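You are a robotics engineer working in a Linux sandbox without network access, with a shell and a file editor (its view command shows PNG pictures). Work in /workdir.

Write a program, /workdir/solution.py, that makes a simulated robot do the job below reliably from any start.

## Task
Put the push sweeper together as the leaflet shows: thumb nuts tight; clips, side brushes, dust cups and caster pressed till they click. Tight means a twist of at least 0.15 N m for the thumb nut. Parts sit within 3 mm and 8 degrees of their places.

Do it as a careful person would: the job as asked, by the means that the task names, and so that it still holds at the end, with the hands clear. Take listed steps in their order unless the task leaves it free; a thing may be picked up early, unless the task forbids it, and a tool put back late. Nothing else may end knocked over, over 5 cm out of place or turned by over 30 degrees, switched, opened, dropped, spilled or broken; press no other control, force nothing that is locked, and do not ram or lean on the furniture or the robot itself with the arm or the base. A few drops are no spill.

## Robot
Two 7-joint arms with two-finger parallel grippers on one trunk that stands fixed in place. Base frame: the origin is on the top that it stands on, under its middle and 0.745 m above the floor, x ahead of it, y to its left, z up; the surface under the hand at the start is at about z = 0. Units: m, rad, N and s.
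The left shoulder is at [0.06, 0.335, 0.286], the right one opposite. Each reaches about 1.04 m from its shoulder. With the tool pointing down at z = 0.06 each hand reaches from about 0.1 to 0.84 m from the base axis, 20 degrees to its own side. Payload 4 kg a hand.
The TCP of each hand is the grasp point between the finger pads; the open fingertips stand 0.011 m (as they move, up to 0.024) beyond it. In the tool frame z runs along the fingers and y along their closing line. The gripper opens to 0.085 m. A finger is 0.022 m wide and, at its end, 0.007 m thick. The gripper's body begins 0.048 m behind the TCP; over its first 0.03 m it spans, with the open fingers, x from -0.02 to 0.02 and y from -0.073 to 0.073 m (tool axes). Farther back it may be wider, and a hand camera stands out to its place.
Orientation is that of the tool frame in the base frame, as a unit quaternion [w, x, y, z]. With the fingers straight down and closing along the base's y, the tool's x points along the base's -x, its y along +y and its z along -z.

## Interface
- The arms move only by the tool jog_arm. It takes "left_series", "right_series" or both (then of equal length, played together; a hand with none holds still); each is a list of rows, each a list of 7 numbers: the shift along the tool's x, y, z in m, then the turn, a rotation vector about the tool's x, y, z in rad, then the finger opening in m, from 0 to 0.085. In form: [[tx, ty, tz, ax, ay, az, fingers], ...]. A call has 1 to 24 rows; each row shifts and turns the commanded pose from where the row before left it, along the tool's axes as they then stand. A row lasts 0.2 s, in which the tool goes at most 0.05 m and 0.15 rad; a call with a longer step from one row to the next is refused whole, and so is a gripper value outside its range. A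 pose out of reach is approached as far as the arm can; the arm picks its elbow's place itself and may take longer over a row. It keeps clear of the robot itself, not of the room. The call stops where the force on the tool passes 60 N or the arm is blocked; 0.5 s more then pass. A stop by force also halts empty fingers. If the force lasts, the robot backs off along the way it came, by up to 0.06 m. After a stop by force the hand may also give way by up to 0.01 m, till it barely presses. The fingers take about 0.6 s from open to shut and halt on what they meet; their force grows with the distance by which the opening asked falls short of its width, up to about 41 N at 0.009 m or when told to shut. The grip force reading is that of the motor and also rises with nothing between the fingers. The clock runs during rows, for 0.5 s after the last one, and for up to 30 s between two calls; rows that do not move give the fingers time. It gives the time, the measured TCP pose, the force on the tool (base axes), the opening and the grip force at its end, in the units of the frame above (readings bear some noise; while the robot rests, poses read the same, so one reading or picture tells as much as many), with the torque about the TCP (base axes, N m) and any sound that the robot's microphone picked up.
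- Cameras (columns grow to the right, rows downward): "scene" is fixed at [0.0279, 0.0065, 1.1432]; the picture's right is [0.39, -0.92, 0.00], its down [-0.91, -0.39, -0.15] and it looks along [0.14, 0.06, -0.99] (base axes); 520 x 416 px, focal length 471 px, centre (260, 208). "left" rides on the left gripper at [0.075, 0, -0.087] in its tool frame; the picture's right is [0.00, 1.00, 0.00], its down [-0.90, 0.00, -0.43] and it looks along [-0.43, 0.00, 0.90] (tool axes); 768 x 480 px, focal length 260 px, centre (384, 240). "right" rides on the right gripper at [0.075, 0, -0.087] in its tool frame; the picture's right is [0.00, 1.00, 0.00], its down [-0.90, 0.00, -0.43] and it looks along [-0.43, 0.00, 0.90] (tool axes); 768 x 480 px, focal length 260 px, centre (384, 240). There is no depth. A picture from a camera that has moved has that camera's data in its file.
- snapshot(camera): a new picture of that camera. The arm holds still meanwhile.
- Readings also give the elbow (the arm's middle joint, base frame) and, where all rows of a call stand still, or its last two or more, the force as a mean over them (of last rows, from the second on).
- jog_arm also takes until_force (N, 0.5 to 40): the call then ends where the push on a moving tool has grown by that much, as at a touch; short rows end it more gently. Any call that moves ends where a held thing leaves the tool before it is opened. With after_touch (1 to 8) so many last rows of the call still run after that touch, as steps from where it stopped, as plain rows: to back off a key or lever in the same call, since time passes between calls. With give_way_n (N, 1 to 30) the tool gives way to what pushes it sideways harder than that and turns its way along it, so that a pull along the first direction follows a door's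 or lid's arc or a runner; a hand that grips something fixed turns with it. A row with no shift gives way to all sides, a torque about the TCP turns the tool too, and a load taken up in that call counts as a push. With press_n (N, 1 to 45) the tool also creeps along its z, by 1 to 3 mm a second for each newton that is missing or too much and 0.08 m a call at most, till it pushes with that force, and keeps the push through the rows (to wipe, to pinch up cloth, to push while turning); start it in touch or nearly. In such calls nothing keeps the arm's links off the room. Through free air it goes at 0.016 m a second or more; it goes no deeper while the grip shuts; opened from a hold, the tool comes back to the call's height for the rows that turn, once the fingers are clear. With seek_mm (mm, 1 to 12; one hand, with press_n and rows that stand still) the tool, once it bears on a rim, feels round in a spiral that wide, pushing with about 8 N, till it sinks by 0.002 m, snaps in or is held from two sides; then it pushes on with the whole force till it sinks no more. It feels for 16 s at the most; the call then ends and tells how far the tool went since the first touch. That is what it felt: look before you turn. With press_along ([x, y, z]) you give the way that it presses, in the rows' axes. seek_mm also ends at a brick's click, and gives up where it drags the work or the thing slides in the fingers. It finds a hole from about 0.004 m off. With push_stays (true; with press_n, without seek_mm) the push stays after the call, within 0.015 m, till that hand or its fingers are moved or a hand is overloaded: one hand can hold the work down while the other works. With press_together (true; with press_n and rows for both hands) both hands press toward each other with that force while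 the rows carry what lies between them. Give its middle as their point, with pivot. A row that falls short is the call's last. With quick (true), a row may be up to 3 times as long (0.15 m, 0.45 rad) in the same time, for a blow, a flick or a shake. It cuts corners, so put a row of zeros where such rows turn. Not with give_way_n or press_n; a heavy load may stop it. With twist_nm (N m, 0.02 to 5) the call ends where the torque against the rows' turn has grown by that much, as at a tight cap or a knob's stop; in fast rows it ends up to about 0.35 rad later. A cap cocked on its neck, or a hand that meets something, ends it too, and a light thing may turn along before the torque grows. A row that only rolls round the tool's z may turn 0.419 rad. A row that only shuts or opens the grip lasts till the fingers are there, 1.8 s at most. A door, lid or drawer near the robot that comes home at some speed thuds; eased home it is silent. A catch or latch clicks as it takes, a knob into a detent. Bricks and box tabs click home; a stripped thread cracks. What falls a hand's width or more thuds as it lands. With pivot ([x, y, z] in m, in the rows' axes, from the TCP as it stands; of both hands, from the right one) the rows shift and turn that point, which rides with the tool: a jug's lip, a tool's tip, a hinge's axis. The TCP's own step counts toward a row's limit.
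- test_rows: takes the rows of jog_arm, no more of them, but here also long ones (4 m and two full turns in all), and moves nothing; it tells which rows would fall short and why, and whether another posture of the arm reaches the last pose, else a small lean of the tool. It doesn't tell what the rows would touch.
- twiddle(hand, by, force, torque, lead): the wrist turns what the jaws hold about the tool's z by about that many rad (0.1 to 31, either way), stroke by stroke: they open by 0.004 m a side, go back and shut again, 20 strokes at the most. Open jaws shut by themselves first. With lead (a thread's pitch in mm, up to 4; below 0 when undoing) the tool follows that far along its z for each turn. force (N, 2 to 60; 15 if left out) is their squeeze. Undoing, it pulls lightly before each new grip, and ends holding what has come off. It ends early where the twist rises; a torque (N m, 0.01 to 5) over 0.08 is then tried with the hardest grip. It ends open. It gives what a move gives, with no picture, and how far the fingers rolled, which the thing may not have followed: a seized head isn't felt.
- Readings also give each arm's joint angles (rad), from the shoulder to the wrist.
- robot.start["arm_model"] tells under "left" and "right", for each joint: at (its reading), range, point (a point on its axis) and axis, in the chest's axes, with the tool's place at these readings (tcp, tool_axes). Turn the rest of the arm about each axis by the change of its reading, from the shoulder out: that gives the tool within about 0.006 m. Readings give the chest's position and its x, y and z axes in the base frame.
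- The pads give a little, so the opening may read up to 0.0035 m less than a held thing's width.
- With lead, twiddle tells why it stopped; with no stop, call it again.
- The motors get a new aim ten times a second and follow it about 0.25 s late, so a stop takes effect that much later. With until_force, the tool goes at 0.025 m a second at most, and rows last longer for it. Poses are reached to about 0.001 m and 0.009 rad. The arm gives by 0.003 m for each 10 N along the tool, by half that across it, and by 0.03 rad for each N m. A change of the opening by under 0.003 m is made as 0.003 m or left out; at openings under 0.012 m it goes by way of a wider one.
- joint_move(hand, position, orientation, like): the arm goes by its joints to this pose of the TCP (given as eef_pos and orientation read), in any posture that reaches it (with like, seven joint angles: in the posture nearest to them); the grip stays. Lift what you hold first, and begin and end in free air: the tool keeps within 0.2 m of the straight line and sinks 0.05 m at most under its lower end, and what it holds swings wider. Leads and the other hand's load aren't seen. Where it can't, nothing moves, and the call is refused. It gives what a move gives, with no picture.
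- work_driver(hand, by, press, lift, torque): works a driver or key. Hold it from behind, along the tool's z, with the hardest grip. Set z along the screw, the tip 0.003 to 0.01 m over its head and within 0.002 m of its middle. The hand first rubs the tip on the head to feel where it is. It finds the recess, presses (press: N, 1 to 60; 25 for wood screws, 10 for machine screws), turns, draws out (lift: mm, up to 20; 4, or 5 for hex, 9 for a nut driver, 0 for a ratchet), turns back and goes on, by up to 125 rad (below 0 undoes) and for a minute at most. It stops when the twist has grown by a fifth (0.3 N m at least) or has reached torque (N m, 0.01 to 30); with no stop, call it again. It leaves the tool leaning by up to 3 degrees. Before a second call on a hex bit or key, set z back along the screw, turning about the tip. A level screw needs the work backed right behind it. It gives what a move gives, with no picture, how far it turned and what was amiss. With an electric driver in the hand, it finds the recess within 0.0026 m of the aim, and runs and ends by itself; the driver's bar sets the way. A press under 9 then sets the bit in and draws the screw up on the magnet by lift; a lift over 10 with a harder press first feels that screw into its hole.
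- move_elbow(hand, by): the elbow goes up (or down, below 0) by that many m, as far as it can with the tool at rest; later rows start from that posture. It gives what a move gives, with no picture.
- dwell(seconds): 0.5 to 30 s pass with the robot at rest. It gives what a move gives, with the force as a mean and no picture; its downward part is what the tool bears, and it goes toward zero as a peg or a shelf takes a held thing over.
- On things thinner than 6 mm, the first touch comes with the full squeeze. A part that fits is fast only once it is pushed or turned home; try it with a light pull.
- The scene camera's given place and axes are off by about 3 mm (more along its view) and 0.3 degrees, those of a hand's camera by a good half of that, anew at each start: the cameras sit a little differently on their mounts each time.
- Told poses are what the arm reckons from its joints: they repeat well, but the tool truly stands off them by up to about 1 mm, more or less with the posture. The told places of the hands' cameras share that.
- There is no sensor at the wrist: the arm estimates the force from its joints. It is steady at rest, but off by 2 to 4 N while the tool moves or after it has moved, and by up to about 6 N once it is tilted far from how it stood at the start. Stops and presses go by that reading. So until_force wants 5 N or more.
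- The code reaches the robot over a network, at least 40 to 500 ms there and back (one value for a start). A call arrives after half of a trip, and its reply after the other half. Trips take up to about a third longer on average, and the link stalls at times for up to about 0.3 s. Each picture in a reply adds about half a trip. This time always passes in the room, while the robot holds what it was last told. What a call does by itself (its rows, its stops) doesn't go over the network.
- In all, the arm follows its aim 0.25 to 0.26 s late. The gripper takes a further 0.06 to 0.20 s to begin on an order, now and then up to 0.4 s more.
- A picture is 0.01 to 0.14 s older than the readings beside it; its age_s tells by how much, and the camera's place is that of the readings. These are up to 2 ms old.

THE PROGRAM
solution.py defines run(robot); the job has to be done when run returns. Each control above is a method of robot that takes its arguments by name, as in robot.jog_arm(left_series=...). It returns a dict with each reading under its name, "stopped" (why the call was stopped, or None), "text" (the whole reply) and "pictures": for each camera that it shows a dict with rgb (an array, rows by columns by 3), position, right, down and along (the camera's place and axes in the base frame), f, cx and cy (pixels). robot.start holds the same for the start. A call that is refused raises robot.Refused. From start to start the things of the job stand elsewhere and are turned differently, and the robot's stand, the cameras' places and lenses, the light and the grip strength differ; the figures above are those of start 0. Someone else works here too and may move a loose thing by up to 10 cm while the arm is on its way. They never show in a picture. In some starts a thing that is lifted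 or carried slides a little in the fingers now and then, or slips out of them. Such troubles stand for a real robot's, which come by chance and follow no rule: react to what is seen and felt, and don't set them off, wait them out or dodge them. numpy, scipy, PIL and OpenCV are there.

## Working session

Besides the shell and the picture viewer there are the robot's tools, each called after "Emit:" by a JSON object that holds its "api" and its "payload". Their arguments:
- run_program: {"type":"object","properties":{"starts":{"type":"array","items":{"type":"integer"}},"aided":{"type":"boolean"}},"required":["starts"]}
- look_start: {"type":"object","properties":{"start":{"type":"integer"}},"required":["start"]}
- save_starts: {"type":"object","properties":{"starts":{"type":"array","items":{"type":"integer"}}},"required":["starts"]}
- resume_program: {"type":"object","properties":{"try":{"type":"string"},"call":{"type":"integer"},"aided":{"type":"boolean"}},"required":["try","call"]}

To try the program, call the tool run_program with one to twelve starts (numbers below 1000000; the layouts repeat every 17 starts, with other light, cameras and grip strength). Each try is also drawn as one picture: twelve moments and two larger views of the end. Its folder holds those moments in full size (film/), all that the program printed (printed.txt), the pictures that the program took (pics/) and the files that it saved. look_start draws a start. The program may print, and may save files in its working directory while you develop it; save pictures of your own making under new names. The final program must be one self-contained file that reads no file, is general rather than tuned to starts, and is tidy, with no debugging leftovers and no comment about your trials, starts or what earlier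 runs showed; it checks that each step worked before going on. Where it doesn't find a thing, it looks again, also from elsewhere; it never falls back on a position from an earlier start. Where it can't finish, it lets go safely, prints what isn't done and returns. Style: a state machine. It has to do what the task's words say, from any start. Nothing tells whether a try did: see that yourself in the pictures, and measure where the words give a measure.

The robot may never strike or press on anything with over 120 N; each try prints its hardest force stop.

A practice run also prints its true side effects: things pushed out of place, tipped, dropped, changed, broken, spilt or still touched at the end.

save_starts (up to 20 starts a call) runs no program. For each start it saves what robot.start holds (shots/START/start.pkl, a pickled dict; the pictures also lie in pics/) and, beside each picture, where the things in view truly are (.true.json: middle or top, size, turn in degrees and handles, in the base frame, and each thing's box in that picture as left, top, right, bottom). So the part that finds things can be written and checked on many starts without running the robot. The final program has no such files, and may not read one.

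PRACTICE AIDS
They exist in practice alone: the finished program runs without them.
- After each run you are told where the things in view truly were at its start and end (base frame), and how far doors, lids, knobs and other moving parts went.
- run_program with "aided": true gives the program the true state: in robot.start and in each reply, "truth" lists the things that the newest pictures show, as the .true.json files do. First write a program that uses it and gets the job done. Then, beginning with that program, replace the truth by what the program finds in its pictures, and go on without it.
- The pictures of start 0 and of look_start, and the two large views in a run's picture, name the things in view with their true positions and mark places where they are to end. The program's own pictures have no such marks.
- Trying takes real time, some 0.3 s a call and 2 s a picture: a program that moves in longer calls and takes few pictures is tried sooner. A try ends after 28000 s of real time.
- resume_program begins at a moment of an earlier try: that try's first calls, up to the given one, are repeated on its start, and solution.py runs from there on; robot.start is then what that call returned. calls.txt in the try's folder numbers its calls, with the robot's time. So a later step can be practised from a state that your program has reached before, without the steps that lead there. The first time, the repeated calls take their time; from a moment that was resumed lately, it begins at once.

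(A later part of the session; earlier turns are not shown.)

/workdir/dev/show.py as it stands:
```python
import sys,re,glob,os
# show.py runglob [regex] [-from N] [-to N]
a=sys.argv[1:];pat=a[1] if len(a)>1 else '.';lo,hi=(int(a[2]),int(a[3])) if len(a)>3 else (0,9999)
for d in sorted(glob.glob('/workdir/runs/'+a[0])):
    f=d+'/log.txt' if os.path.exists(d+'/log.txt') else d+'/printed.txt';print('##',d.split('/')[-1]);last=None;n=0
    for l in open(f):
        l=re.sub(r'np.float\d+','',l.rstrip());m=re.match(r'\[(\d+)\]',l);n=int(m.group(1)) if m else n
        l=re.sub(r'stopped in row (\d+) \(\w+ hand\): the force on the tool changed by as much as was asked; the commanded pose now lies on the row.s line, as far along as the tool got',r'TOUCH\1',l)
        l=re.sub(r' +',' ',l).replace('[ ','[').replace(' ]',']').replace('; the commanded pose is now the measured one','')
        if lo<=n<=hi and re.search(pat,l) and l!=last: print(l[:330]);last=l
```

View /workdir/runs/015_start0/film.png

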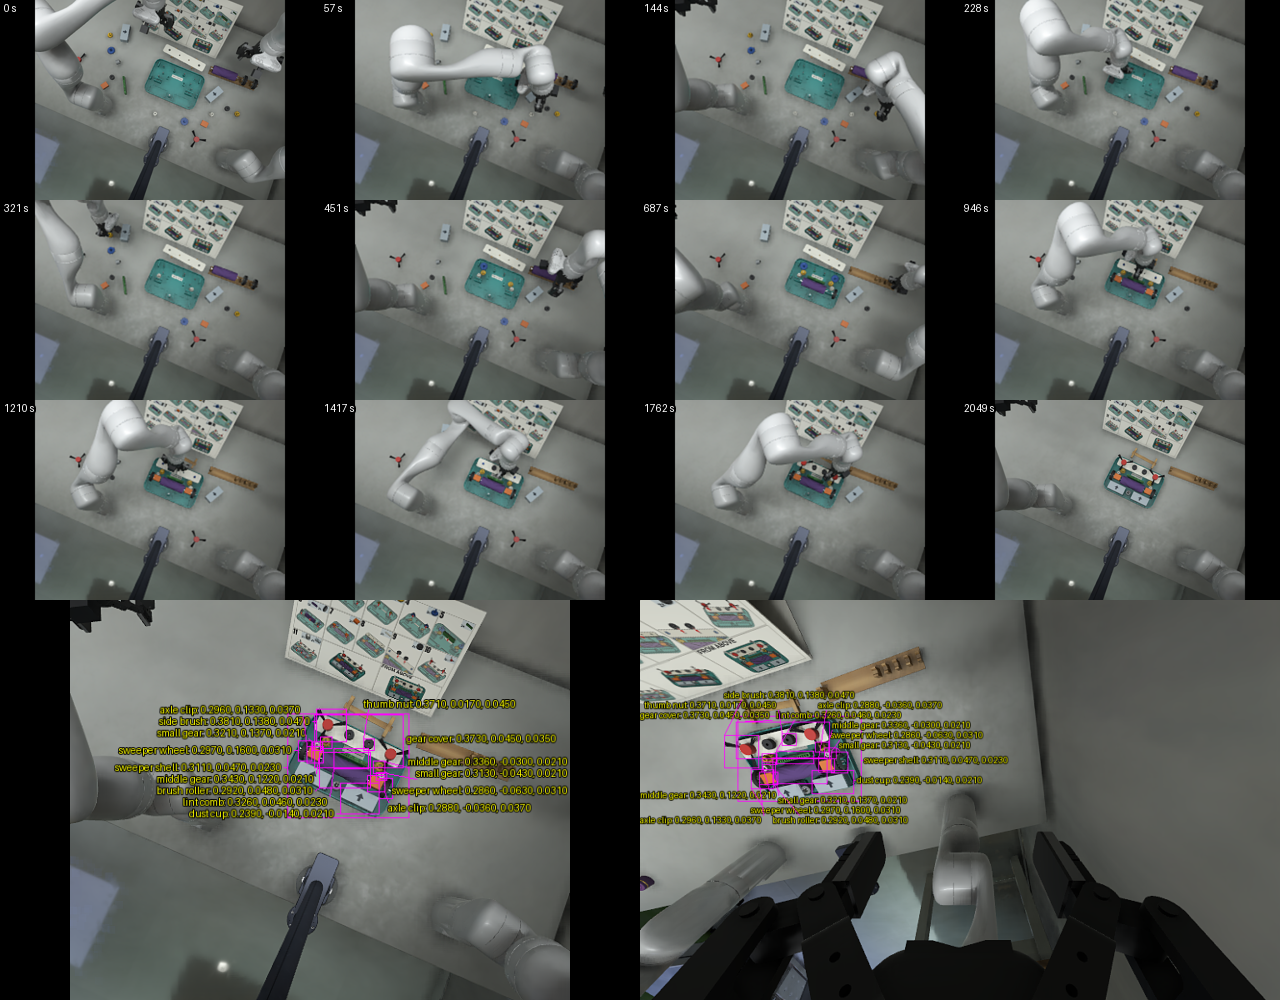

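```bash
cd /workdir; python dev/show.py '015_start*' '!!|SLID|insert [1-9]' | cut -c1-150 | head -90
```

```text
## 015_start0
[321] insert 1 gap 5.9 [-0.1 -0.] [-1.4 -2.2 0.4]
[334] insert 2 gap 8.2 [1.1 -0.2] [-0.5 -0.9 0.5]
[347] insert 3 gap 1.8 [-1.3 0.3] [0.7 -1.8 1.7]
[495] !! GRASP: the cover has slipped out
[801] insert 1 gap 0.7 [0.1 -0.2] [-0.3 1.2 3.8]
[941] insert 1 gap 10.8 [0. 0.3] [-0.5 1.6 1.3]
[948] insert 2 gap 11.1 [-0.3 -1.4] [-1.4 1.3 0.5]
[956] insert 3 gap 10.5 [0.5 1.7] [-1.3 1.2 -0.5]
[964] insert 4 gap 11.9 [1.4 0.4] [-0.3 1.4 0.]
[973] insert 5 gap 6.4 [-2. 0.5] [0.2 1.3 0.]
[1011] insert 1 gap 9.9 [0. 0.2] [-0.3 -2.8 1.1]
[1020] insert 2 gap 4.7 [-0.3 -0.8] [0. -1.9 0.8]
[1028] !! the sweeper is put together
## 015_start2
[102] !! GRASP: the middle gear is no longer where it was
[600] !! SCREW_DOWN: the thumb nut is not on its stud
[611] !! the thumb nut doesn't sit in its place
[650] !! SET_ASIDE: the left hand falls short of its aim
[654] !! SET_ASIDE: the left hand falls short of its aim
[658] !! SET_ASIDE: the left hand falls short of its aim
[662] !! SET_ASIDE: the left hand falls short of its aim
[666] !! SET_ASIDE: the left hand falls short of its aim
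[670] !! SET_ASIDE: the left hand falls short of its aim
[674] !! SET_ASIDE: the left hand falls short of its aim
[677] load 0.06 0.63 [5.9 0. 0.] 8.6 24.0 SLID
[680] !! SET_ASIDE: the left hand falls short of its aim
[684] !! SET_ASIDE: the left hand falls short of its aim
[688] !! SET_ASIDE: the left hand falls short of its aim
[692] !! SET_ASIDE: the left hand falls short of its aim
[696] !! SET_ASIDE: the left hand falls short of its aim
[700] !! SET_ASIDE: the left hand falls short of its aim
[704] !! SET_ASIDE: the left hand falls short of its aim
[708] !! SET_ASIDE: the left hand falls short of its aim
[712] !! SET_ASIDE: the left hand falls short of its aim
[716] !! SET_ASIDE: the left hand falls short of its aim
[720] !! SET_ASIDE: the left hand falls short of its aim
[724] !! SET_ASIDE: the left hand falls short of its aim
[728] !! SET_ASIDE: the left hand falls short of its aim
[732] !! SET_ASIDE: the left hand falls short of its aim
[736] !! SET_ASIDE: the left hand falls short of its aim
[740] !! SET_ASIDE: the left hand falls short of its aim
[744] !! SET_ASIDE: the left hand falls short of its aim
[748] !! SET_ASIDE: the left hand falls short of its aim
[752] !! SET_ASIDE: the left hand falls short of its aim
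[756] !! SET_ASIDE: the left hand falls short of its aim
[760] !! SET_ASIDE: the left hand falls short of its aim
[764] !! SET_ASIDE: the left hand falls short of its aim
[769] !! SET_ASIDE: the left hand falls short of its aim
[774] !! SET_ASIDE: the left hand falls short of its aim
[779] !! SET_ASIDE: the left hand falls short of its aim
[784] !! SET_ASIDE: the left hand falls short of its aim
[789] !! SET_ASIDE: the left hand falls short of its aim
[789] !! not done: thumb nut (1), side brush (2), caster (1), dust cup (2)
## 015_start3
[512] !! GRASP: the thumb nut is no longer where it was
[515] !! SEARCH: there is no room to take a look
[517] !! not done: thumb nut (2), side brush (2), caster (1), dust cup (2)
## 015_start5
[151] !! GRASP: the middle gear has slipped out
[186] insert 1 gap 0.5 [0.1 0.] [0. 1.5 1.]
[429] load 0.26 0.76 [0. 0. -3.2] 0.9 26.7 SLID
[626] !! TIGHTEN: the thumb nut is not on its stud
[628] !! RELEASE: the right hand falls short of its aim
[919] insert 1 gap 7.5 [-0.4 0.3] [-0.4 1.1 1.9]
[938] !! the dust cup doesn't click
[963] !! ALIGN: the right hand falls short of its aim
[967] load 0.55 0.79 [-0.4 -0.2 0.3] 6.0 39.9 SLID
[1038] !! GRASP: the dust cup is no longer where it was
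[1110] !! the sweeper is put together
```

```bash
cd /workdir; python dev/show.py '015_start0' 'START_THREAD|started|placed thumb|gap|twiddle|gripped|twist|let go|TIGHTEN|heard' 540 760 | cut -c1-260 | awk '/twist -?[0-9]/{n++; if(n%3) next} 1' | head -90
```

```text
## 015_start0
[563] insert 0 gap 6.5 [0. 0.1] [-1.4 2.8 3.3]
[563] START_THREAD 1012.1
[564] started 5.8 [-3. 3.4 10.4] 0.081
[569] placed thumb nut 1 [0.3 0.6] [-0.09 0.06 5.83] [0. -0.2 -0.7]
[572] placed thumb nut 1 [0.28 0.77] [-0.25 -0.01 5.49] [0.2 -0.1 -0.3]
[572] gap 12.3 shell yaw -0.6
[574] twiddle ['fingers rolled: 7.994', 'strokes: 4'] [-0.22 -0.08 -3.91] [-0.1 -0. 98.4] 0.09 [-0.2 1.5 -0.4]
[575] placed thumb nut 1 [0.26 0.74] [-0.12 0.03 4.51] [0. 0.4 -0.2]
[575] gap 3.9 shell yaw -0.6
[577] twiddle ['fingers rolled: 7.994', 'strokes: 4'] [-0.46 -1.04 -2.12] [-0.2 0.3 98.1] -0.01 [0. -0.4 0.6]
[578] placed thumb nut 1 [0.34 0.76] [-0.13 0.12 3.23] [0.3 0.3 -0.8]
[578] gap 2.0 shell yaw -0.5
[580] twiddle ['fingers rolled: 7.994', 'strokes: 4'] [-0.42 -1.57 -2.35] [0.9 0.3 98.4] 0.019 [-0.1 -0.3 -0.3]
[581] placed thumb nut 1 [0.77 0.76] [-0.05 -0.03 1.84] [0.1 0.3 0.3]
[581] gap 2.2 shell yaw -0.4
[583] twiddle ['fingers rolled: 7.994', 'strokes: 4'] [-0.16 -0.81 -0.4] [-0.8 -0.5 98.1] 0.018 [0.1 1.7 0.1]
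[584] placed thumb nut 1 [0.74 0.74] [-0.09 0.05 0.69] [-0.2 0.3 0.4]
[584] gap 0.7 shell yaw -0.4
[586] twiddle ['fingers rolled: 2.566', 'strokes: 3', 'stopped: the twist at the wrist rose to the torque asked for'] [0.35 -0.27 -0.48] [-0.4 0.4 94.1] -0.021 [0. 3.2 -1.7]
[587] placed thumb nut 1 [0.76 0.76] [-0.01 -0.03 0.21] [0.2 0.3 0.1]
[587] gap 0.4 shell yaw -1.0
[587] TIGHTEN 1205.8
[590] gripped -0.041 -0.03 [-1.4 2.6 6.7]
[593] twist 0.041 [0.23 0.09 -0.55] [-0.2 -0. 4.5] [-1.5 2.4 7.] False
[596] twist 0.09 [0.33 0.19 -0.55] [-0.2 -0. 9.8] [-1.9 3.8 7.5] False
[600] let go 0.22 0.09
[601] placed thumb nut 1 [0.82 0.82] [0.12 -0.27 -0.11] [-0.2 0.2 0.2]
[601] gap -0.2 shell yaw -1.1
[604] placed thumb nut 1 [0.77 0.77] [-0.15 -0.03 -0.17] [0.4 0.4 0.5]
[678] insert 0 gap 6.1 [0.2 -0.] [-1. 1.3 4.]
[678] START_THREAD 1365.8
[679] started 5.7 [-0.7 3. 7.5] 0.23
[684] placed thumb nut 1 [0.31 0.7] [-0.03 -0.12 5.78] [-0.5 0.2 -0.]
[687] placed thumb nut 1 [0.22 0.72] [0.13 0.09 5.73] [0.7 -0.6 0.2]
[687] gap 12.3 shell yaw -1.0
[689] twiddle ['fingers rolled: 7.994', 'strokes: 3'] [-1.11 -0.3 -4.49] [0.2 -0.3 -81.8] 0.061 [0.7 1.1 -1.1]
[690] placed thumb nut 1 [0.25 0.72] [-0.03 0.13 4.54] [0.4 0.3 0.6]
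[690] gap 4.4 shell yaw -1.9
[692] twiddle ['fingers rolled: 7.994', 'strokes: 4'] [0.09 -0.18 -3.17] [-0.2 0.4 -96.1] 0.01 [0.1 1.4 -0.4]
[693] placed thumb nut 1 [0.49 0.65] [-0.09 0.01 3.25] [-0.3 0.3 0.2]
[693] gap 3.3 shell yaw -2.7
[695] twiddle ['fingers rolled: 7.994', 'strokes: 4'] [1.91 -0.26 -2.49] [-0.5 0.2 -96.2] 0.029 [-0.4 -0.2 -0.3]
[696] placed thumb nut 1 [0.67 0.67] [0.02 -0.07 1.79] [0.1 0.4 0.1]
[696] gap 2.3 shell yaw -2.6
[698] twiddle ['fingers rolled: 7.994', 'strokes: 4'] [0.5 0.35 -0.2] [0. 0.5 -97.] 0.16 [0.2 1.8 0.1]
[699] placed thumb nut 1 [0.59 0.6] [0.03 0.13 0.6] [0.3 0.1 -0.2]
[699] gap 0.3 shell yaw -2.8
[701] twiddle ['fingers rolled: 2.129', 'strokes: 3', 'stopped: the twist at the wrist rose to the torque asked for'] [1.05 -0.36 0.52] [-0.2 0.7 -99.2] 0.05 [-0.7 0.8 -1.7]
[702] placed thumb nut 1 [0.69 0.7] [0.02 0. 0.08] [0. 0.3 -0.1]
[702] gap -0.3 shell yaw -2.9
[702] TIGHTEN 1589.5
[705] gripped 0.04 0.05 [-0.6 1.9 6.]
[706] twist 0.01 [0.13 0.24 0.16] [-0.2 -0.1 -15.7] [-0.7 1.9 6.1] False
[709] twist -0.01 [0.05 0.3 0.16] [-0.2 -0.1 -15.7] [-0.5 2.4 6.] False
[712] twist -0.01 [0.1 0.38 0.16] [-0.2 -0.1 -15.7] [-0.7 2. 6.] False
[715] twist -0.01 [0.1 0.38 0.16] [-0.2 -0.1 -15.7] [-0.7 2.2 6.1] False
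[718] twist -0.01 [0.1 0.38 0.16] [-0.2 -0.1 -15.7] [-0.4 2.1 6.] False
[721] twist -0.01 [0.07 0.52 0.16] [-0.2 -0.1 -15.7] [-0.4 2. 5.9] False
[724] twist -0.02 [0.07 0.52 0.16] [-0.2 -0.1 -15.7] [-0.3 1.9 6.2] False
[727] twist -0.02 [0.07 0.52 0.16] [-0.2 -0.1 -15.7] [-0.2 1.9 5.9] False
[730] twist -0.02 [0.07 0.52 0.16] [-0.2 -0.1 -15.7] [-0.3 2.1 5.8] False
[733] twist -0.01 [0.13 0.6 0.16] [-0.3 -0. -15.7] [0. 1.8 6.] False
[736] twist -0.02 [0.13 0.6 0.16] [-0.3 -0. -15.7] [0. 1.7 5.9] False
[739] twist -0.02 [0.13 0.6 0.16] [-0.3 -0. -15.7] [-0.1 1.6 5.9] False
[742] twist -0.01 [0.04 0.66 0.16] [-0.3 -0. -15.7] [-0.2 1.7 5.9] False
[745] twist -0.02 [0.04 0.66 0.16] [-0.3 -0. -15.7] [-0.2 1.7 5.8] False
[748] twist -0.01 [0.04 0.66 0.16] [-0.3 -0. -15.7] [-0.1 1.6 5.9] False
[751] twist -0.02 [0.04 0.66 0.16] [-0.3 -0. -15.7] [0.2 1.8 6.2] False
[754] twist -0.02 [0.04 0.66 0.16] [-0.3 -0. -15.7] [0.1 1.4 5.9] False
[757] twist -0.01 [0.1 0.74 0.16] [-0.3 -0. -15.7] [0.2 1.6 6.1] False
[760] twist -0.02 [0.1 0.74 0.16] [-0.3 -0. -15.7] [0.2 1.7 6.] False
```

```bash
cd /workdir; python dev/show.py '015_start2' '.' 560 650 | cut -c1-300 | head -70
```

```text
## 015_start2
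[562] located thumb nut 0.65 [0.379 -0.171 0.008] up [0.008 -0.001 1.]
[562] CHOOSE 1164.0
[562] PLAN thumb nut right 0.4 [0.061 -0.027 0.037] [0.379 -0.171 0.008] w 25.2 lean 0 0
[562] APPROACH 1164.0
[564] notice ['side br0.76', 'dust cu0.78']
[564] seen 0 True [0. 0. 0.] [0. 0. 0.]
[564] GRASP 1166.8
[566] close 0.79 [0.2 -0.14 0.07] [0. -0. 0.5]
[575] width 24.5 missed [-0.11 0.48 0.22] [0.1 -0. -0.2] [-0.3 0.6 0.7]
[576] ALIGN 1183.2
[578] load 0.66 0.67 [0. -0. -0.5] 0.2 24.5
[578] seat [1.56 -1. -0.06] [0. 0. 0.1]
[580] load 0.66 0.66 [0. -0. -0.5] 0.1 24.5
[580] seat [-0.18 -0.36 -0.1] [-0. 0. -0.]
[580] INSERT 1195.2
[582] insert 0 gap 6.1 [-0.1 0.2] [-1.6 -0.7 2.5]
[582] START_THREAD 1198.0
[583] started 5.6 [-2.9 -2.3 7.2] 0.01
[583] RELEASE 1203.2
[587] CHECK 1209.2
[588] placed thumb nut 1 [0.29 0.71] [-0.08 0.03 5.4] [-0.3 -0.1 0.1]
[588] SCREW_DOWN 1209.2
[591] placed thumb nut 1 [0.21 0.65] [0.11 0.04 5.66] [0. -0.1 0.1]
[591] gap 12.4 shell yaw -1.1
[593] twiddle ['fingers rolled: 7.994', 'strokes: 3'] [-0.35 -0.42 -4.7] [0.2 -0.4 -81.3] 0.05 [-0.3 -0.5 -1.2]
[594] placed thumb nut 1 [0.27 0.76] [-0.04 0.11 4.19] [0.1 -0.1 -0.6]
[594] gap 4.5 shell yaw -1.3
[596] twiddle ['fingers rolled: 7.994', 'strokes: 4'] [-1.64 0.65 -1.77] [-0.2 -0.1 -81.9] 0.19 [0. 0. -1.3]
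[597] shell 0.66 0.83 [2.92 2.36 0.19] [0. -0. -3.3]
[597] placed thumb nut 1 [0.32 0.77] [-0.08 0.27 3.04] [0.5 0. -1.5]
[597] gap 1.7 shell yaw -4.5
[599] twiddle ['fingers rolled: 0.192', 'strokes: 1', 'stopped: the grip shut on nothing'] [-0.03 0.17 -3.82] [1.3 0.3 -154.6] 0.149 [-0.5 -0.3 0.2]
[600] shell 0.45 0.28 [15. -10.9 0.01] [-0.1 0.1 -0.2]
[600] placed thumb nut 1 [0.08 0.26] [0.04 0.01 6.24] [0.1 0. 0.2]
[600] gap 3.8 shell yaw -4.5
[600] !! SCREW_DOWN: the thumb nut is not on its stud
[600] RECOVER 1324.2
[600] RELEASE 1324.2
[603] CHECK 1329.4
[604] shell 0.66 0.3 [26.98 -2.02 0.2] [0. -0.2 -0.9]
[604] placed thumb nut 1 [0.25 0.29] [-0.1 -0.07 3.87] [-0.2 0.1 -0.1]
[607] shell 0.89 0.24 [25.69 -0.89 0.09] [-0.1 0. -4.5]
[609] shell 0.8 0.5 [30.31 0.91 0.2] [-0. -0. 0.6]
[611] shell 0.96 0.52 [0.66 0.04 1.17] [-0.1 0.2 0.2]
[611] placed thumb nut 3 [0.2 0.22 0.21 0.23] [0.14 -0.01 -2.2] [-0.1 0.5 0.4]
[611] !! the thumb nut doesn't sit in its place
[611] CHOOSE 1350.8
[611] SEARCH 1350.8
[620] located thumb nut 0.01 [-0.065 0.099 0.012] up [-1. 0. 0.]
[620] missed thumb nut [-0.184 0.145 0.012] 0.06
[620] notice []
[620] notice ['thumb n0.53^']
[620] missed thumb nut [-0.056 0.028 0.012] 0.13
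[620] notice []
[620] CHOOSE 1380.3
[620] SEARCH 1380.3
[632] located thumb nut 0.68 [0.391 0.122 0.057] up [0.014 -0.059 0.998] askew
[632] CHOOSE 1410.3
[632] PLAN thumb nut left 2.66 staged [0.391 0.122 0.057] w 25.2 lean 3 0
[632] APPROACH 1410.3
[635] shell 0.86 0.51 [-0.2 0.11 0.44] [-0.4 0.1 0.4]
[635] notice ['caster0.43^']
[635] seen 0 True [0. 0. 0.] [0. 0. 0.]
[635] GRASP 1435.9
[637] close 0.74 [0.07 0.22 0.01] [0.8 0.3 0.1]
[646] width 24.8 missed [-0.16 0.01 -0.5] [0.1 0.1 -0.1] [-0.5 -2.1 2.]
[647] SET_ASIDE 1450.3
[649] load 0.6 0.6 [-0. 0.3 -0.2] 0.3 25.2
[649] shell 0.29 0.04 [0.07 -4.54 0.01] [-0. 0. -1.2]
```

```bash
cd /workdir; wc -l src/*
```

```text
    90 src/a_head.py
   163 src/b_solids.py
    94 src/c_shapes.py
   123 src/d_robot.py
   316 src/e_views.py
   204 src/f_kinds.py
   285 src/g_finder.py
   351 src/h_motion.py
   196 src/i_plan.py
   230 src/j_scout.py
   466 src/k_job.py
  2518 total
```

```bash
cd /workdir; cat src/k_job.py
```

```text
# ---------------------------------------------------------------- the job

class State(Enum):
    GET_BEARINGS = auto()
    SURVEY = auto()
    CHOOSE = auto()
    SEARCH = auto()
    APPROACH = auto()
    GRASP = auto()
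    SET_ASIDE = auto()
    ALIGN = auto()
    INSERT = auto()
    START_THREAD = auto()
    SCREW_DOWN = auto()
    TIGHTEN = auto()
    RELEASE = auto()
    CHECK = auto()
    PRESS = auto()
    RECORD = auto()
    RECOVER = auto()
    CLEAR_HANDS = auto()
    DONE = auto()


PATIENCE = 70                   # rounds of the state machine that one part may take
AIMS = np.array([(0, 0), (0, 0), (1.2, 0), (-1.2, 0), (0, 1.2), (0, -1.2), (2.4, 0), (-2.4, 0),
                 (1.4, 1.8), (-1.4, -1.8), (1.4, -1.8), (-1.4, 1.8)]) * MM        # along and across the pads
PITCH, TIGHT = 1.0 * MM, 0.22


def off(a, b):  # dbg
    d = inverse(b) @ a  # dbg
    return f'{(d[:3, 3] / MM).round(2)} {(turn_of(d) / DEG).round(1)}'  # dbg


class Job:
    """The state machine: each state is the method of the same name, and returns the next state."""

    def __init__(self, robot):
        self.robot, self.room = robot, Room()
        self.arms = left, right = Arm(robot, "left", self.room), Arm(robot, "right", self.room)
        left.other, right.other = right, left
        self.scout, self.planner = Scout(self.room, self.arms), Planner(self.room, self.arms)
        self.begin_afresh()

    def begin_afresh(self):
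        """Forgets what concerned only the part just fitted."""
        self.plan, self.setback, self.staged = None, None, False
        self.rounds, self.troubles = 0, 0
        self.last_place, self.leads = None, []
        self.is_placed = self.is_tight = self.room.heard_click = False
        self.rejections = 0                             # of the way in which the part sits, since it was last taken

    def run(self):
        state = State.GET_BEARINGS
        while state is not State.DONE:
            dbg(state.name, self.arms[0].reading['time'])
            try:
                state = getattr(self, state.name.lower())()
            except Setback as setback:
                print(f"{state.name}: {setback}")
                self.setback, self.troubles, self.rounds = setback, self.troubles + 1, self.rounds + 2
                state = State.RECOVER if self.rounds < PATIENCE + 12 else State.DONE
        left = [f"{kind.name} ({len(self.room.open_places[kind])})" for kind in self.room.wanted]
        print("not done: " + ", ".join(left) if left else "the sweeper is put together")

    @property
    def arm(self):
        return self.plan.arm

    @property
    def kind(self):
        return self.plan.part.kind

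    @property
    def placed(self):
        """The part as it will be at the end of its trip."""
        plan = self.plan
        return Part(plan.part.shape, plan.goal if plan.place is None else self.room.shell.frame @ plan.goal, self.kind)

    def seat(self, above=0.0):
        """The tool's pose when the part is so far above the end of its trip."""
        return shifted(self.placed.frame @ self.plan.grasp, EZ * above)

    def gap(self):
        return self.arm.tool[2, 3] - self.seat()[2, 3]

    def sits(self, part, place):
        height = part and part.height_over(self.room.shell.frame @ place)
        return height is not None and height < part.kind.headroom

    # ---- finding things

    def get_bearings(self):
        room = self.room
        for arm in self.arms:
            centres, radii = arm.chain.beads(arm.posture[None], FULL_OPEN)
            room.widen(centres[0], radii)
            room.widen(arm.chain.shoulder, 0.1)
        room.widen(np.zeros(3), 0.2)
        if self.troubles:
            for arm in self.arms:
                arm.slide(arm.aim @ spun(EY * 0.15 * self.troubles * (-1) ** self.troubles))
        views = [arm.look() for arm in self.arms]
        shell, agreement = find_shell(views)
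        leaflet, legibility = find_leaflet(views, shell)
        dbg('  bearings', round(agreement, 2), round(legibility, 2))
        if agreement < 0.2:
            raise Setback("the shell is not in sight")
        room.shell, room.leaflet = Thing(SHELL, shell), Thing(LEAFLET, leaflet)
        room.widen(room.leaflet.corners, 0)
        self.scout.stake_out(room.shell, ELBOW_ROOM)
        self.scout.doubt(room.shell.centre, 0.5)
        for arm in self.arms:
            arm.slide(shifted(arm.aim, EZ * (0.38 - arm.aim[2, 3])), 0.03)
        return State.SURVEY

    def survey(self):
        room, scout = self.room, self.scout
        for arm in self.arms:
            if not arm.calibrated:
                for view in scout.calibrate(arm):
                    scout.notice(view)
                for _ in range(3):
                    scout.look_round([arm])
        for _ in range(6):
            if all(sum(part.kind is kind and part.evidence > 0.2 for part in room.loose) >= len(kind.places) for kind in KINDS):
                break
            scout.look_round()
        scout.surroundings = LEAST_ROOM
        dbg([(p.kind.name, round(p.evidence, 2)) for p in sorted(self.room.parts, key=lambda p: KINDS.index(p.kind))])
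        return State.CHOOSE

    def choose(self):
        room, self.plan, self.is_placed = self.room, None, False
        self.rounds += 1
        if not room.wanted or self.rounds > PATIENCE:
            return State.CLEAR_HANDS
        kind = room.wanted[0]
        places = room.open_places[kind]
        parts = sorted((part for part in room.loose if part.kind is kind and part.is_sure),
                       key=lambda part: -part.trust - max(part.evidence, part.studied))[:len(places)]
        if len(parts) < len(places):
            return State.SEARCH
        for part in parts:
            if not part.studied and (kind is CASTER or not part.is_upright or self.troubles > 1):
                self.scout.study(part)
                return State.CHOOSE
        may_stage = not self.staged
        for part, place in itertools.product(parts, places):
            if self.sits(part, place):
                parts, places, may_stage = [part], [place], False
        self.plan, self.leads = self.planner.best(parts, places, may_stage), []
        if self.plan is None or self.plan.cost > 5:
            for part in parts:
                self.scout.stake_out(part, ELBOW_ROOM)
            self.plan = self.planner.best(parts, places, may_stage)
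        if self.plan is None:
            for part in parts:
                part.studied = False
            raise Setback(f"no grasp on the {kind.name} can be reached")
        dbg('PLAN', kind.name, self.plan.arm.side, round(self.plan.cost, 2), 'staged' if self.plan.place is None else self.plan.place[:3, 3], self.plan.part.centre.round(3), 'w', round(self.plan.width / MM, 1), 'lean', round(math.acos(np.clip(-(self.plan.part.frame @ self.plan.grasp)[2, 2], -1, 1)) / DEG), round(math.acos(np.clip(-self.seat()[2, 2], -1, 1)) / DEG))
        return State.APPROACH

    def search(self):
        """One step in the search for a part: at doubtful sightings, where it last was, then everywhere."""
        room, scout, kind, last = self.room, self.scout, self.room.wanted[0], self.last_place
        unsure = [part for part in room.loose if part.kind is kind and not part.is_sure
                  and not any(other.kind is kind and other.overlaps(part) for other in scout.dismissed)]
        likely = [part for part in unsure if part.evidence > 0.12 or len(self.leads) == 1]
        if likely:
            scout.study(max(likely, key=lambda part: part.evidence))
            return State.CHOOSE
        if not self.leads:
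            if last is not None:
                in_shell = Thing(SHELL_BULK, room.shell.frame).distance(last[None] * (1, 1, 0))[0] < 0.02
                scout.doubt(last, 0.15)
                self.leads += [scout.look_round] * (0 if in_shell else 2) + [partial(scout.rummage, kind, last, 0.08)]
            self.leads += [scout.look_round] * 3 + [partial(scout.rummage, kind, room.shell.centre, 0.14)]
            self.leads += [partial(scout.doubt, room.shell.centre, 0.7)] + [scout.look_round] * 8 + [scout.dismissed.clear]
        self.leads.pop(0)()
        return State.CHOOSE

    # ---- taking a part

    def approach(self):
        arm, part, planned = self.arm, self.plan.part, self.plan.part.frame
        hover = backed_off(planned @ self.plan.grasp, rise_of(part))
        arm.other.park([hover, self.seat(0.05)])
        arm.grip = FULL_OPEN
        arm.travel(hover)
        arm.set_grip(FULL_OPEN)
        self.last_place = part.centre
        if self.plan.place is not None and self.sits(part, self.plan.place) and self.rejections < 2:
            self.room.parts.remove(part)
            return State.RELEASE
        score = self.scout.notice(arm.look()).get(part, 0)
        if not part.studied and score < part.kind.doubt + 0.1:
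            part.evidence = min(part.evidence, 0.3)
        is_there = part in self.room.parts and part.is_sure
        dbg('  seen', round(score, 2), is_there, off(part.frame, planned))
        is_as_planned = norm(apply(planned, part.shape.centre) - part.centre) < 0.012 and (
            norm(turn_of(part.frame @ inverse(planned))) < 20 * DEG)
        return State.GRASP if is_there and is_as_planned and self.planner.can_take(self.plan) else State.CHOOSE

    def grasp(self):
        plan, arm, part, room = self.plan, self.arm, self.plan.part, self.room
        arm.grip = min(plan.width + 2 * plan.play, FULL_OPEN)
        arm.slide(backed_off(part.frame @ plan.grasp, 0.03))
        free = leeway((1, 1, 1), (3, 3, 3)) if part.askew else leeway((20, 20, 0.4), (0, 0, 20))
        frame, agreement = refit(arm.look(), part, leeway((3, 3, 0), (0, 0, 3)) * (not part.askew), free,
                                 others=[room.shell] + room.fitted)
        dbg('  close', round(agreement, 2), off(frame, part.frame))
        part.evidence, part.studied = 0.3, False
        if agreement < 0.45 * part.score:
            raise Setback(f"the {part.kind.name} is no longer where it was")
        target = frame @ plan.grasp
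        if not arm.sink(target, unit((backed_off(target, 1) - target)[:3, 3])):
            raise Setback(f"the fingers met something on their way to the {part.kind.name}")
        arm.set_grip(0)
        missed = inverse(arm.tool) @ target
        dbg('  width', round(arm.opening / MM, 1), 'missed', off(target, arm.tool), arm.force)
        if abs(arm.opening - plan.width) > 2 * MM + 0.03 * plan.width:
            raise Setback(f"the fingers don't find the {part.kind.name} as it was seen")
        plan.grasp = plan.grasp @ inverse(pose(missed[:3, 3] * (1, 0, 1), turn(turn_of(missed) * EY)))
        room.parts.remove(part)
        room.stands += [part.stand] * bool(part.stand)
        arm.load, plan.width = Part(part.shape, inverse(plan.grasp), part.kind), arm.opening
        room.heard_click, self.rejections = False, 0
        arm.slide(shifted(arm.aim, EZ * rise_of(part)))
        return State.SET_ASIDE if plan.place is None else State.ALIGN

    def follow_load(self, view):
        """Takes note if the view shows clearly that the part has slid or turned between the pads."""
        arm, tool = self.arm, view.told @ inverse(CAMERA)
        load, axes = arm.load.at(tool @ arm.load.frame), arm.level_axes
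        outline = Outline(view, load)
        stayed = outline.agreement(settle([outline], load, leeway((0.4, 0.4, 0.7), (0.5, 1, 1)), axes, (3, 2, 2)))
        choices = [refit(view, load, leeway((along, 0, down), (0, 14, 0)),
                         leeway((along + 0.3, 0.4, down + 0.3), (0.5, 8, 1)), axes) for along, down in ((0, 8), (5, 0))]
        choices = [(agreement - 0.06 * order, frame) for order, (frame, agreement) in enumerate(choices)
                   if load.at(frame).centre[2] < load.centre[2] + MM]
        agreement, frame = max(choices, key=lambda choice: choice[0], default=(0, load.frame))
        shift, twist = load.offset_from(frame)
        has_slid = agreement > max(stayed + 0.18, 0.5) and (shift > 1.2 * MM or twist > 3 * DEG)
        dbg('  load', round(stayed, 2), round(agreement, 2), ((load.at(frame).centre - load.centre) @ axes / MM).round(1), round(twist / DEG, 1), round(arm.opening / MM, 1), 'SLID' * int(has_slid))
        if has_slid:
            arm.load.frame = inverse(tool) @ frame
            self.plan.grasp = inverse(arm.load.frame)
        return has_slid

    def carry_on(self, places):
        """Finds a new goal for the part in the fingers."""
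        plan = self.planner.onward(self.plan, places)
        self.plan = plan or replace(self.plan, goal=self.plan.part.frame, place=None)
        return State.SET_ASIDE if self.plan.place is None else State.ALIGN

    def set_aside(self):
        arm, part = self.arm, self.placed
        arm.other.park([arm.tool, self.seat(0.05)])
        arm.travel(self.seat(rise_of(part)))
        view = arm.look()
        has_slid = self.follow_load(view)
        self.scout.notice(view, [arm.carried])
        if self.rounds < PATIENCE and (has_slid or any(other.overlaps(part) for other in self.room.loose if other.is_sure)):
            self.rounds += 4
            return self.carry_on([])
        arm.slide(self.seat(0.015))
        arm.sink(self.seat(0.5 * MM))
        part.evidence, self.last_place, self.staged = 0.25, part.centre, True
        self.room.parts.append(part)
        self.let_go(WIDE_PLAY)
        self.scout.notice(arm.look())
        return State.CHOOSE

    def let_go(self, play):
        arm = self.arm
        arm.load = None
        arm.set_grip(max(arm.opening, self.plan.width + 2 * play))
        arm.slide(backed_off(arm.aim, max(CARRY_HEIGHT + 0.025 - arm.aim[2, 3], 0.03)), 0.008)
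        arm.set_grip(FULL_OPEN)

    # ---- fitting it

    def sight(self):
        """Looks at the shell and the held part; tells whether either is far from where it was taken to be."""
        view, before = self.arm.look(), self.seat()
        self.follow_load(view)
        if not self.scout.track_shell(view, [self.arm.carried]):
            raise Setback("the shell doesn't show where it should be")
        dbg('  seat', off(self.seat(), before))
        return norm(self.seat()[:3, 3] - before[:3, 3]) > 0.012 or norm(turn_of(self.seat() @ inverse(before))) > 5 * DEG

    def align(self):
        if self.carry_on([self.plan.place]) is State.SET_ASIDE:
            return State.SET_ASIDE
        arm, high = self.arm, rise_of(self.placed)
        arm.other.park([arm.tool, self.seat(0.05)])
        arm.travel(self.seat(high))
        if not self.sight():
            arm.slide(self.seat(self.kind.entry + 4 * MM))
            if not self.sight():
                return State.INSERT
            arm.slide(shifted(arm.aim, EZ * (high - self.gap())))
        self.rounds += 4
        return State.ALIGN if self.rounds < PATIENCE else self.carry_on([])

    def insert(self):
        arm, kind = self.arm, self.kind
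        low = kind.entry - 3 * MM if kind is NUT else 0.5 * MM
        for attempt, aim in enumerate(AIMS @ arm.level_axes.T[:2]):
            if attempt:
                arm.slide(shifted(arm.aim, EZ * (kind.entry + 4 * MM - self.gap())), 4 * MM)
                self.sight()
                arm.slide(shifted(self.seat(kind.entry + 3 * MM), aim), 4 * MM)
            enough = min(2.2 * MM + attempt * 0.5 * MM + kind.clicks * kind.entry, kind.entry / 2)
            enough = kind.entry + 1.2 * MM if kind is NUT else enough
            target = shifted(self.seat(low), aim)
            arm.sink(target)
            for share in (0.25, -0.25, 0.5) * kind.meshes:
                if enough < self.gap() < kind.entry - 4 * MM:
                    arm.sink(nudged(target, np.r_[0, 0, 0, EZ * share * kind.period], self.placed.centre))
            dbg('  insert', attempt, 'gap', round(self.gap() / MM, 1), ((arm.tool[:3, 3] - self.seat()[:3, 3]) @ self.room.shell.frame[:3, :2] / MM).round(1), arm.force)
            if self.gap() < enough:
                break
        else:
            raise Setback(f"the {kind.name} doesn't go into its place")
        self.is_placed = True
        for force in (18, 30) * kind.clicks:
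            if not self.room.heard_click:
                arm.push_down(force)
                dbg('  push', force, 'gap', round(self.gap() / MM, 1), arm.force, self.room.heard_click)
        return State.START_THREAD if kind is NUT else State.RELEASE

    def start_thread(self):
        arm = self.arm
        arm.push_down(8, np.tile(np.r_[0, 0, 0, EZ * 0.15], (20, 1)))
        dbg('  started', round(self.gap() / MM, 1), arm.force, round(arm.twist, 3))
        return State.RELEASE

    def height_of_nut(self):
        """How far the nut between the open fingers stands above its seat, as the camera sees it."""
        view = self.arm.look()
        self.scout.track_shell(view, [self.placed])
        nut = self.scout.at_place(self.placed, [view])
        dbg('  gap', round(self.gap() / MM, 1), 'shell yaw', round(yaw_of(self.room.shell.frame) / DEG, 1))
        if nut is None:
            raise Setback("the thumb nut is not on its stud")
        return nut.height_over(self.placed.frame)

    def screw_down(self):
        arm = self.arm
        arm.other.park([self.seat(0.05)])
        arm.travel(self.seat(0.05))
        arm.grip = self.plan.width + 2 * WIDE_PLAY
        arm.slide(self.seat(NUT.entry + 4 * MM))
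        for _ in range(8):
            arm.slide(self.seat(self.height_of_nut()))
            reply = arm.call("twiddle", hand=arm.side, by=8, force=15, torque=0.06, lead=PITCH / MM)
            arm.grip = arm.opening
            dbg('  twiddle', [l for l in reply['text'].split('\n') if not l.startswith(('left', 'right', 'chest', 'time'))], off(arm.tool, self.seat()), round(arm.twist, 3), arm.force)
            if "rose" in str(reply["stopped"]) and self.height_of_nut() < 1.5 * MM:
                return State.TIGHTEN
        raise Setback("the thumb nut doesn't run down its thread")

    def tighten(self):
        arm = self.arm
        arm.slide(self.seat())
        slack = arm.twist
        arm.set_grip(0)
        arm.step(shifted(arm.aim, -EZ * 3.5 * MM), 2 * MM)
        dbg('  gripped', round(slack, 3), round(arm.twist, 3), arm.force)
        for _ in range(60):
            arm.step(arm.aim @ spun(EZ * 0.03), MM)
            dbg('  twist', round(arm.twist - slack, 3), off(arm.tool, self.seat()), arm.force, 'crack' in arm.reading['text'])
            if arm.twist - slack > TIGHT + 0.05:
                break
        arm.step(shifted(arm.aim, EZ * 3 * MM), 2 * MM)
        held = arm.twist
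        arm.set_grip(self.plan.width + 2 * CLOSE_PLAY)
        dbg('  let go', round(held, 3), round(arm.twist, 3))
        self.is_tight = True
        self.height_of_nut()
        return State.RELEASE

    def release(self):
        self.is_placed = True
        self.let_go(CLOSE_PLAY)
        return State.CHECK

    def check(self):
        scout, kind, view = self.scout, self.kind, self.arm.look()
        scout.track_shell(view, [self.placed])
        self.last_place, found = self.placed.centre, scout.at_place(self.placed, [view])
        if self.is_tight or kind.clicks and self.room.heard_click:
            return State.RECORD
        if not self.sits(found, self.plan.place):
            views = scout.views_of(self.placed.centre, 0.7 * self.placed.shape.radius)
            found = scout.at_place(self.placed, views)
        if not self.sits(found, self.plan.place):
            return self.reject(found, f"the {kind.name} doesn't sit in its place")
        return State.SCREW_DOWN if kind is NUT else State.PRESS if kind.clicks else State.RECORD

    def reject(self, part, reason):
        """The part counts as loose again, and is looked for if it wasn't seen."""
        print(reason)
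        self.room.parts += [part] * bool(part)
        self.rejections, self.troubles, self.rounds = self.rejections + 1, self.troubles + 1, self.rounds + 2
        return State.CHOOSE

    def press(self):
        arm, tool = self.arm, self.planner.pressing(self.arm, self.placed)
        if tool is not None:
            arm.other.park([tool])
            arm.travel(shifted(tool, EZ * 0.04))
            arm.set_grip(0)
            arm.slide(shifted(tool, EZ * 0.01))
            arm.sink(tool)
            for force in (25, 35, 45):
                if not self.room.heard_click:
                    arm.push_down(force)
                    dbg('  press', force, off(arm.tool, tool), arm.force, self.room.heard_click)
            arm.slide(shifted(tool, EZ * 0.04))
            arm.set_grip(FULL_OPEN)
        if self.room.heard_click:
            return State.RECORD
        return self.reject(replace(self.placed, evidence=0.25), f"the {self.kind.name} doesn't click")

    def record(self):
        plan, room = self.plan, self.room
        room.parts.append(Part(plan.part.shape, plan.goal, self.kind, fitted=True))
        room.open_places[self.kind] = [place for place in room.open_places[self.kind] if place is not plan.place]
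        self.begin_afresh()
        return State.CHOOSE

    # ---- setbacks, and the end

    def recover(self):
        if self.room.shell is None:
            return State.GET_BEARINGS
        if self.plan:
            arm = self.arm
            if isinstance(self.setback, Slip):
                self.last_place = apply(arm.tool, apply(inverse(self.plan.grasp), self.kind.shape.centre))
                self.is_placed |= self.plan.place is not None and norm((self.last_place - self.placed.centre)[:2]) < 4 * MM
            else:
                self.planner.shun(arm, arm.tool)
            if self.is_placed or self.kind.clicks and arm.load and self.room.heard_click:
                return State.RELEASE
            if arm.load:
                arm.step(shifted(arm.aim, EZ * max(CARRY_HEIGHT - arm.carried.corners[:, 2].min(), 0)), 8 * MM)
                return self.carry_on([])
            self.let_go(self.plan.play)
            self.scout.notice(arm.look())
        return State.CHOOSE if all(arm.calibrated for arm in self.arms) or self.rounds > PATIENCE else State.SURVEY

    def clear_hands(self):
        for arm in self.arms:
            arm.park()
        return State.DONE


def run(robot):
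    Job(robot).run()
```

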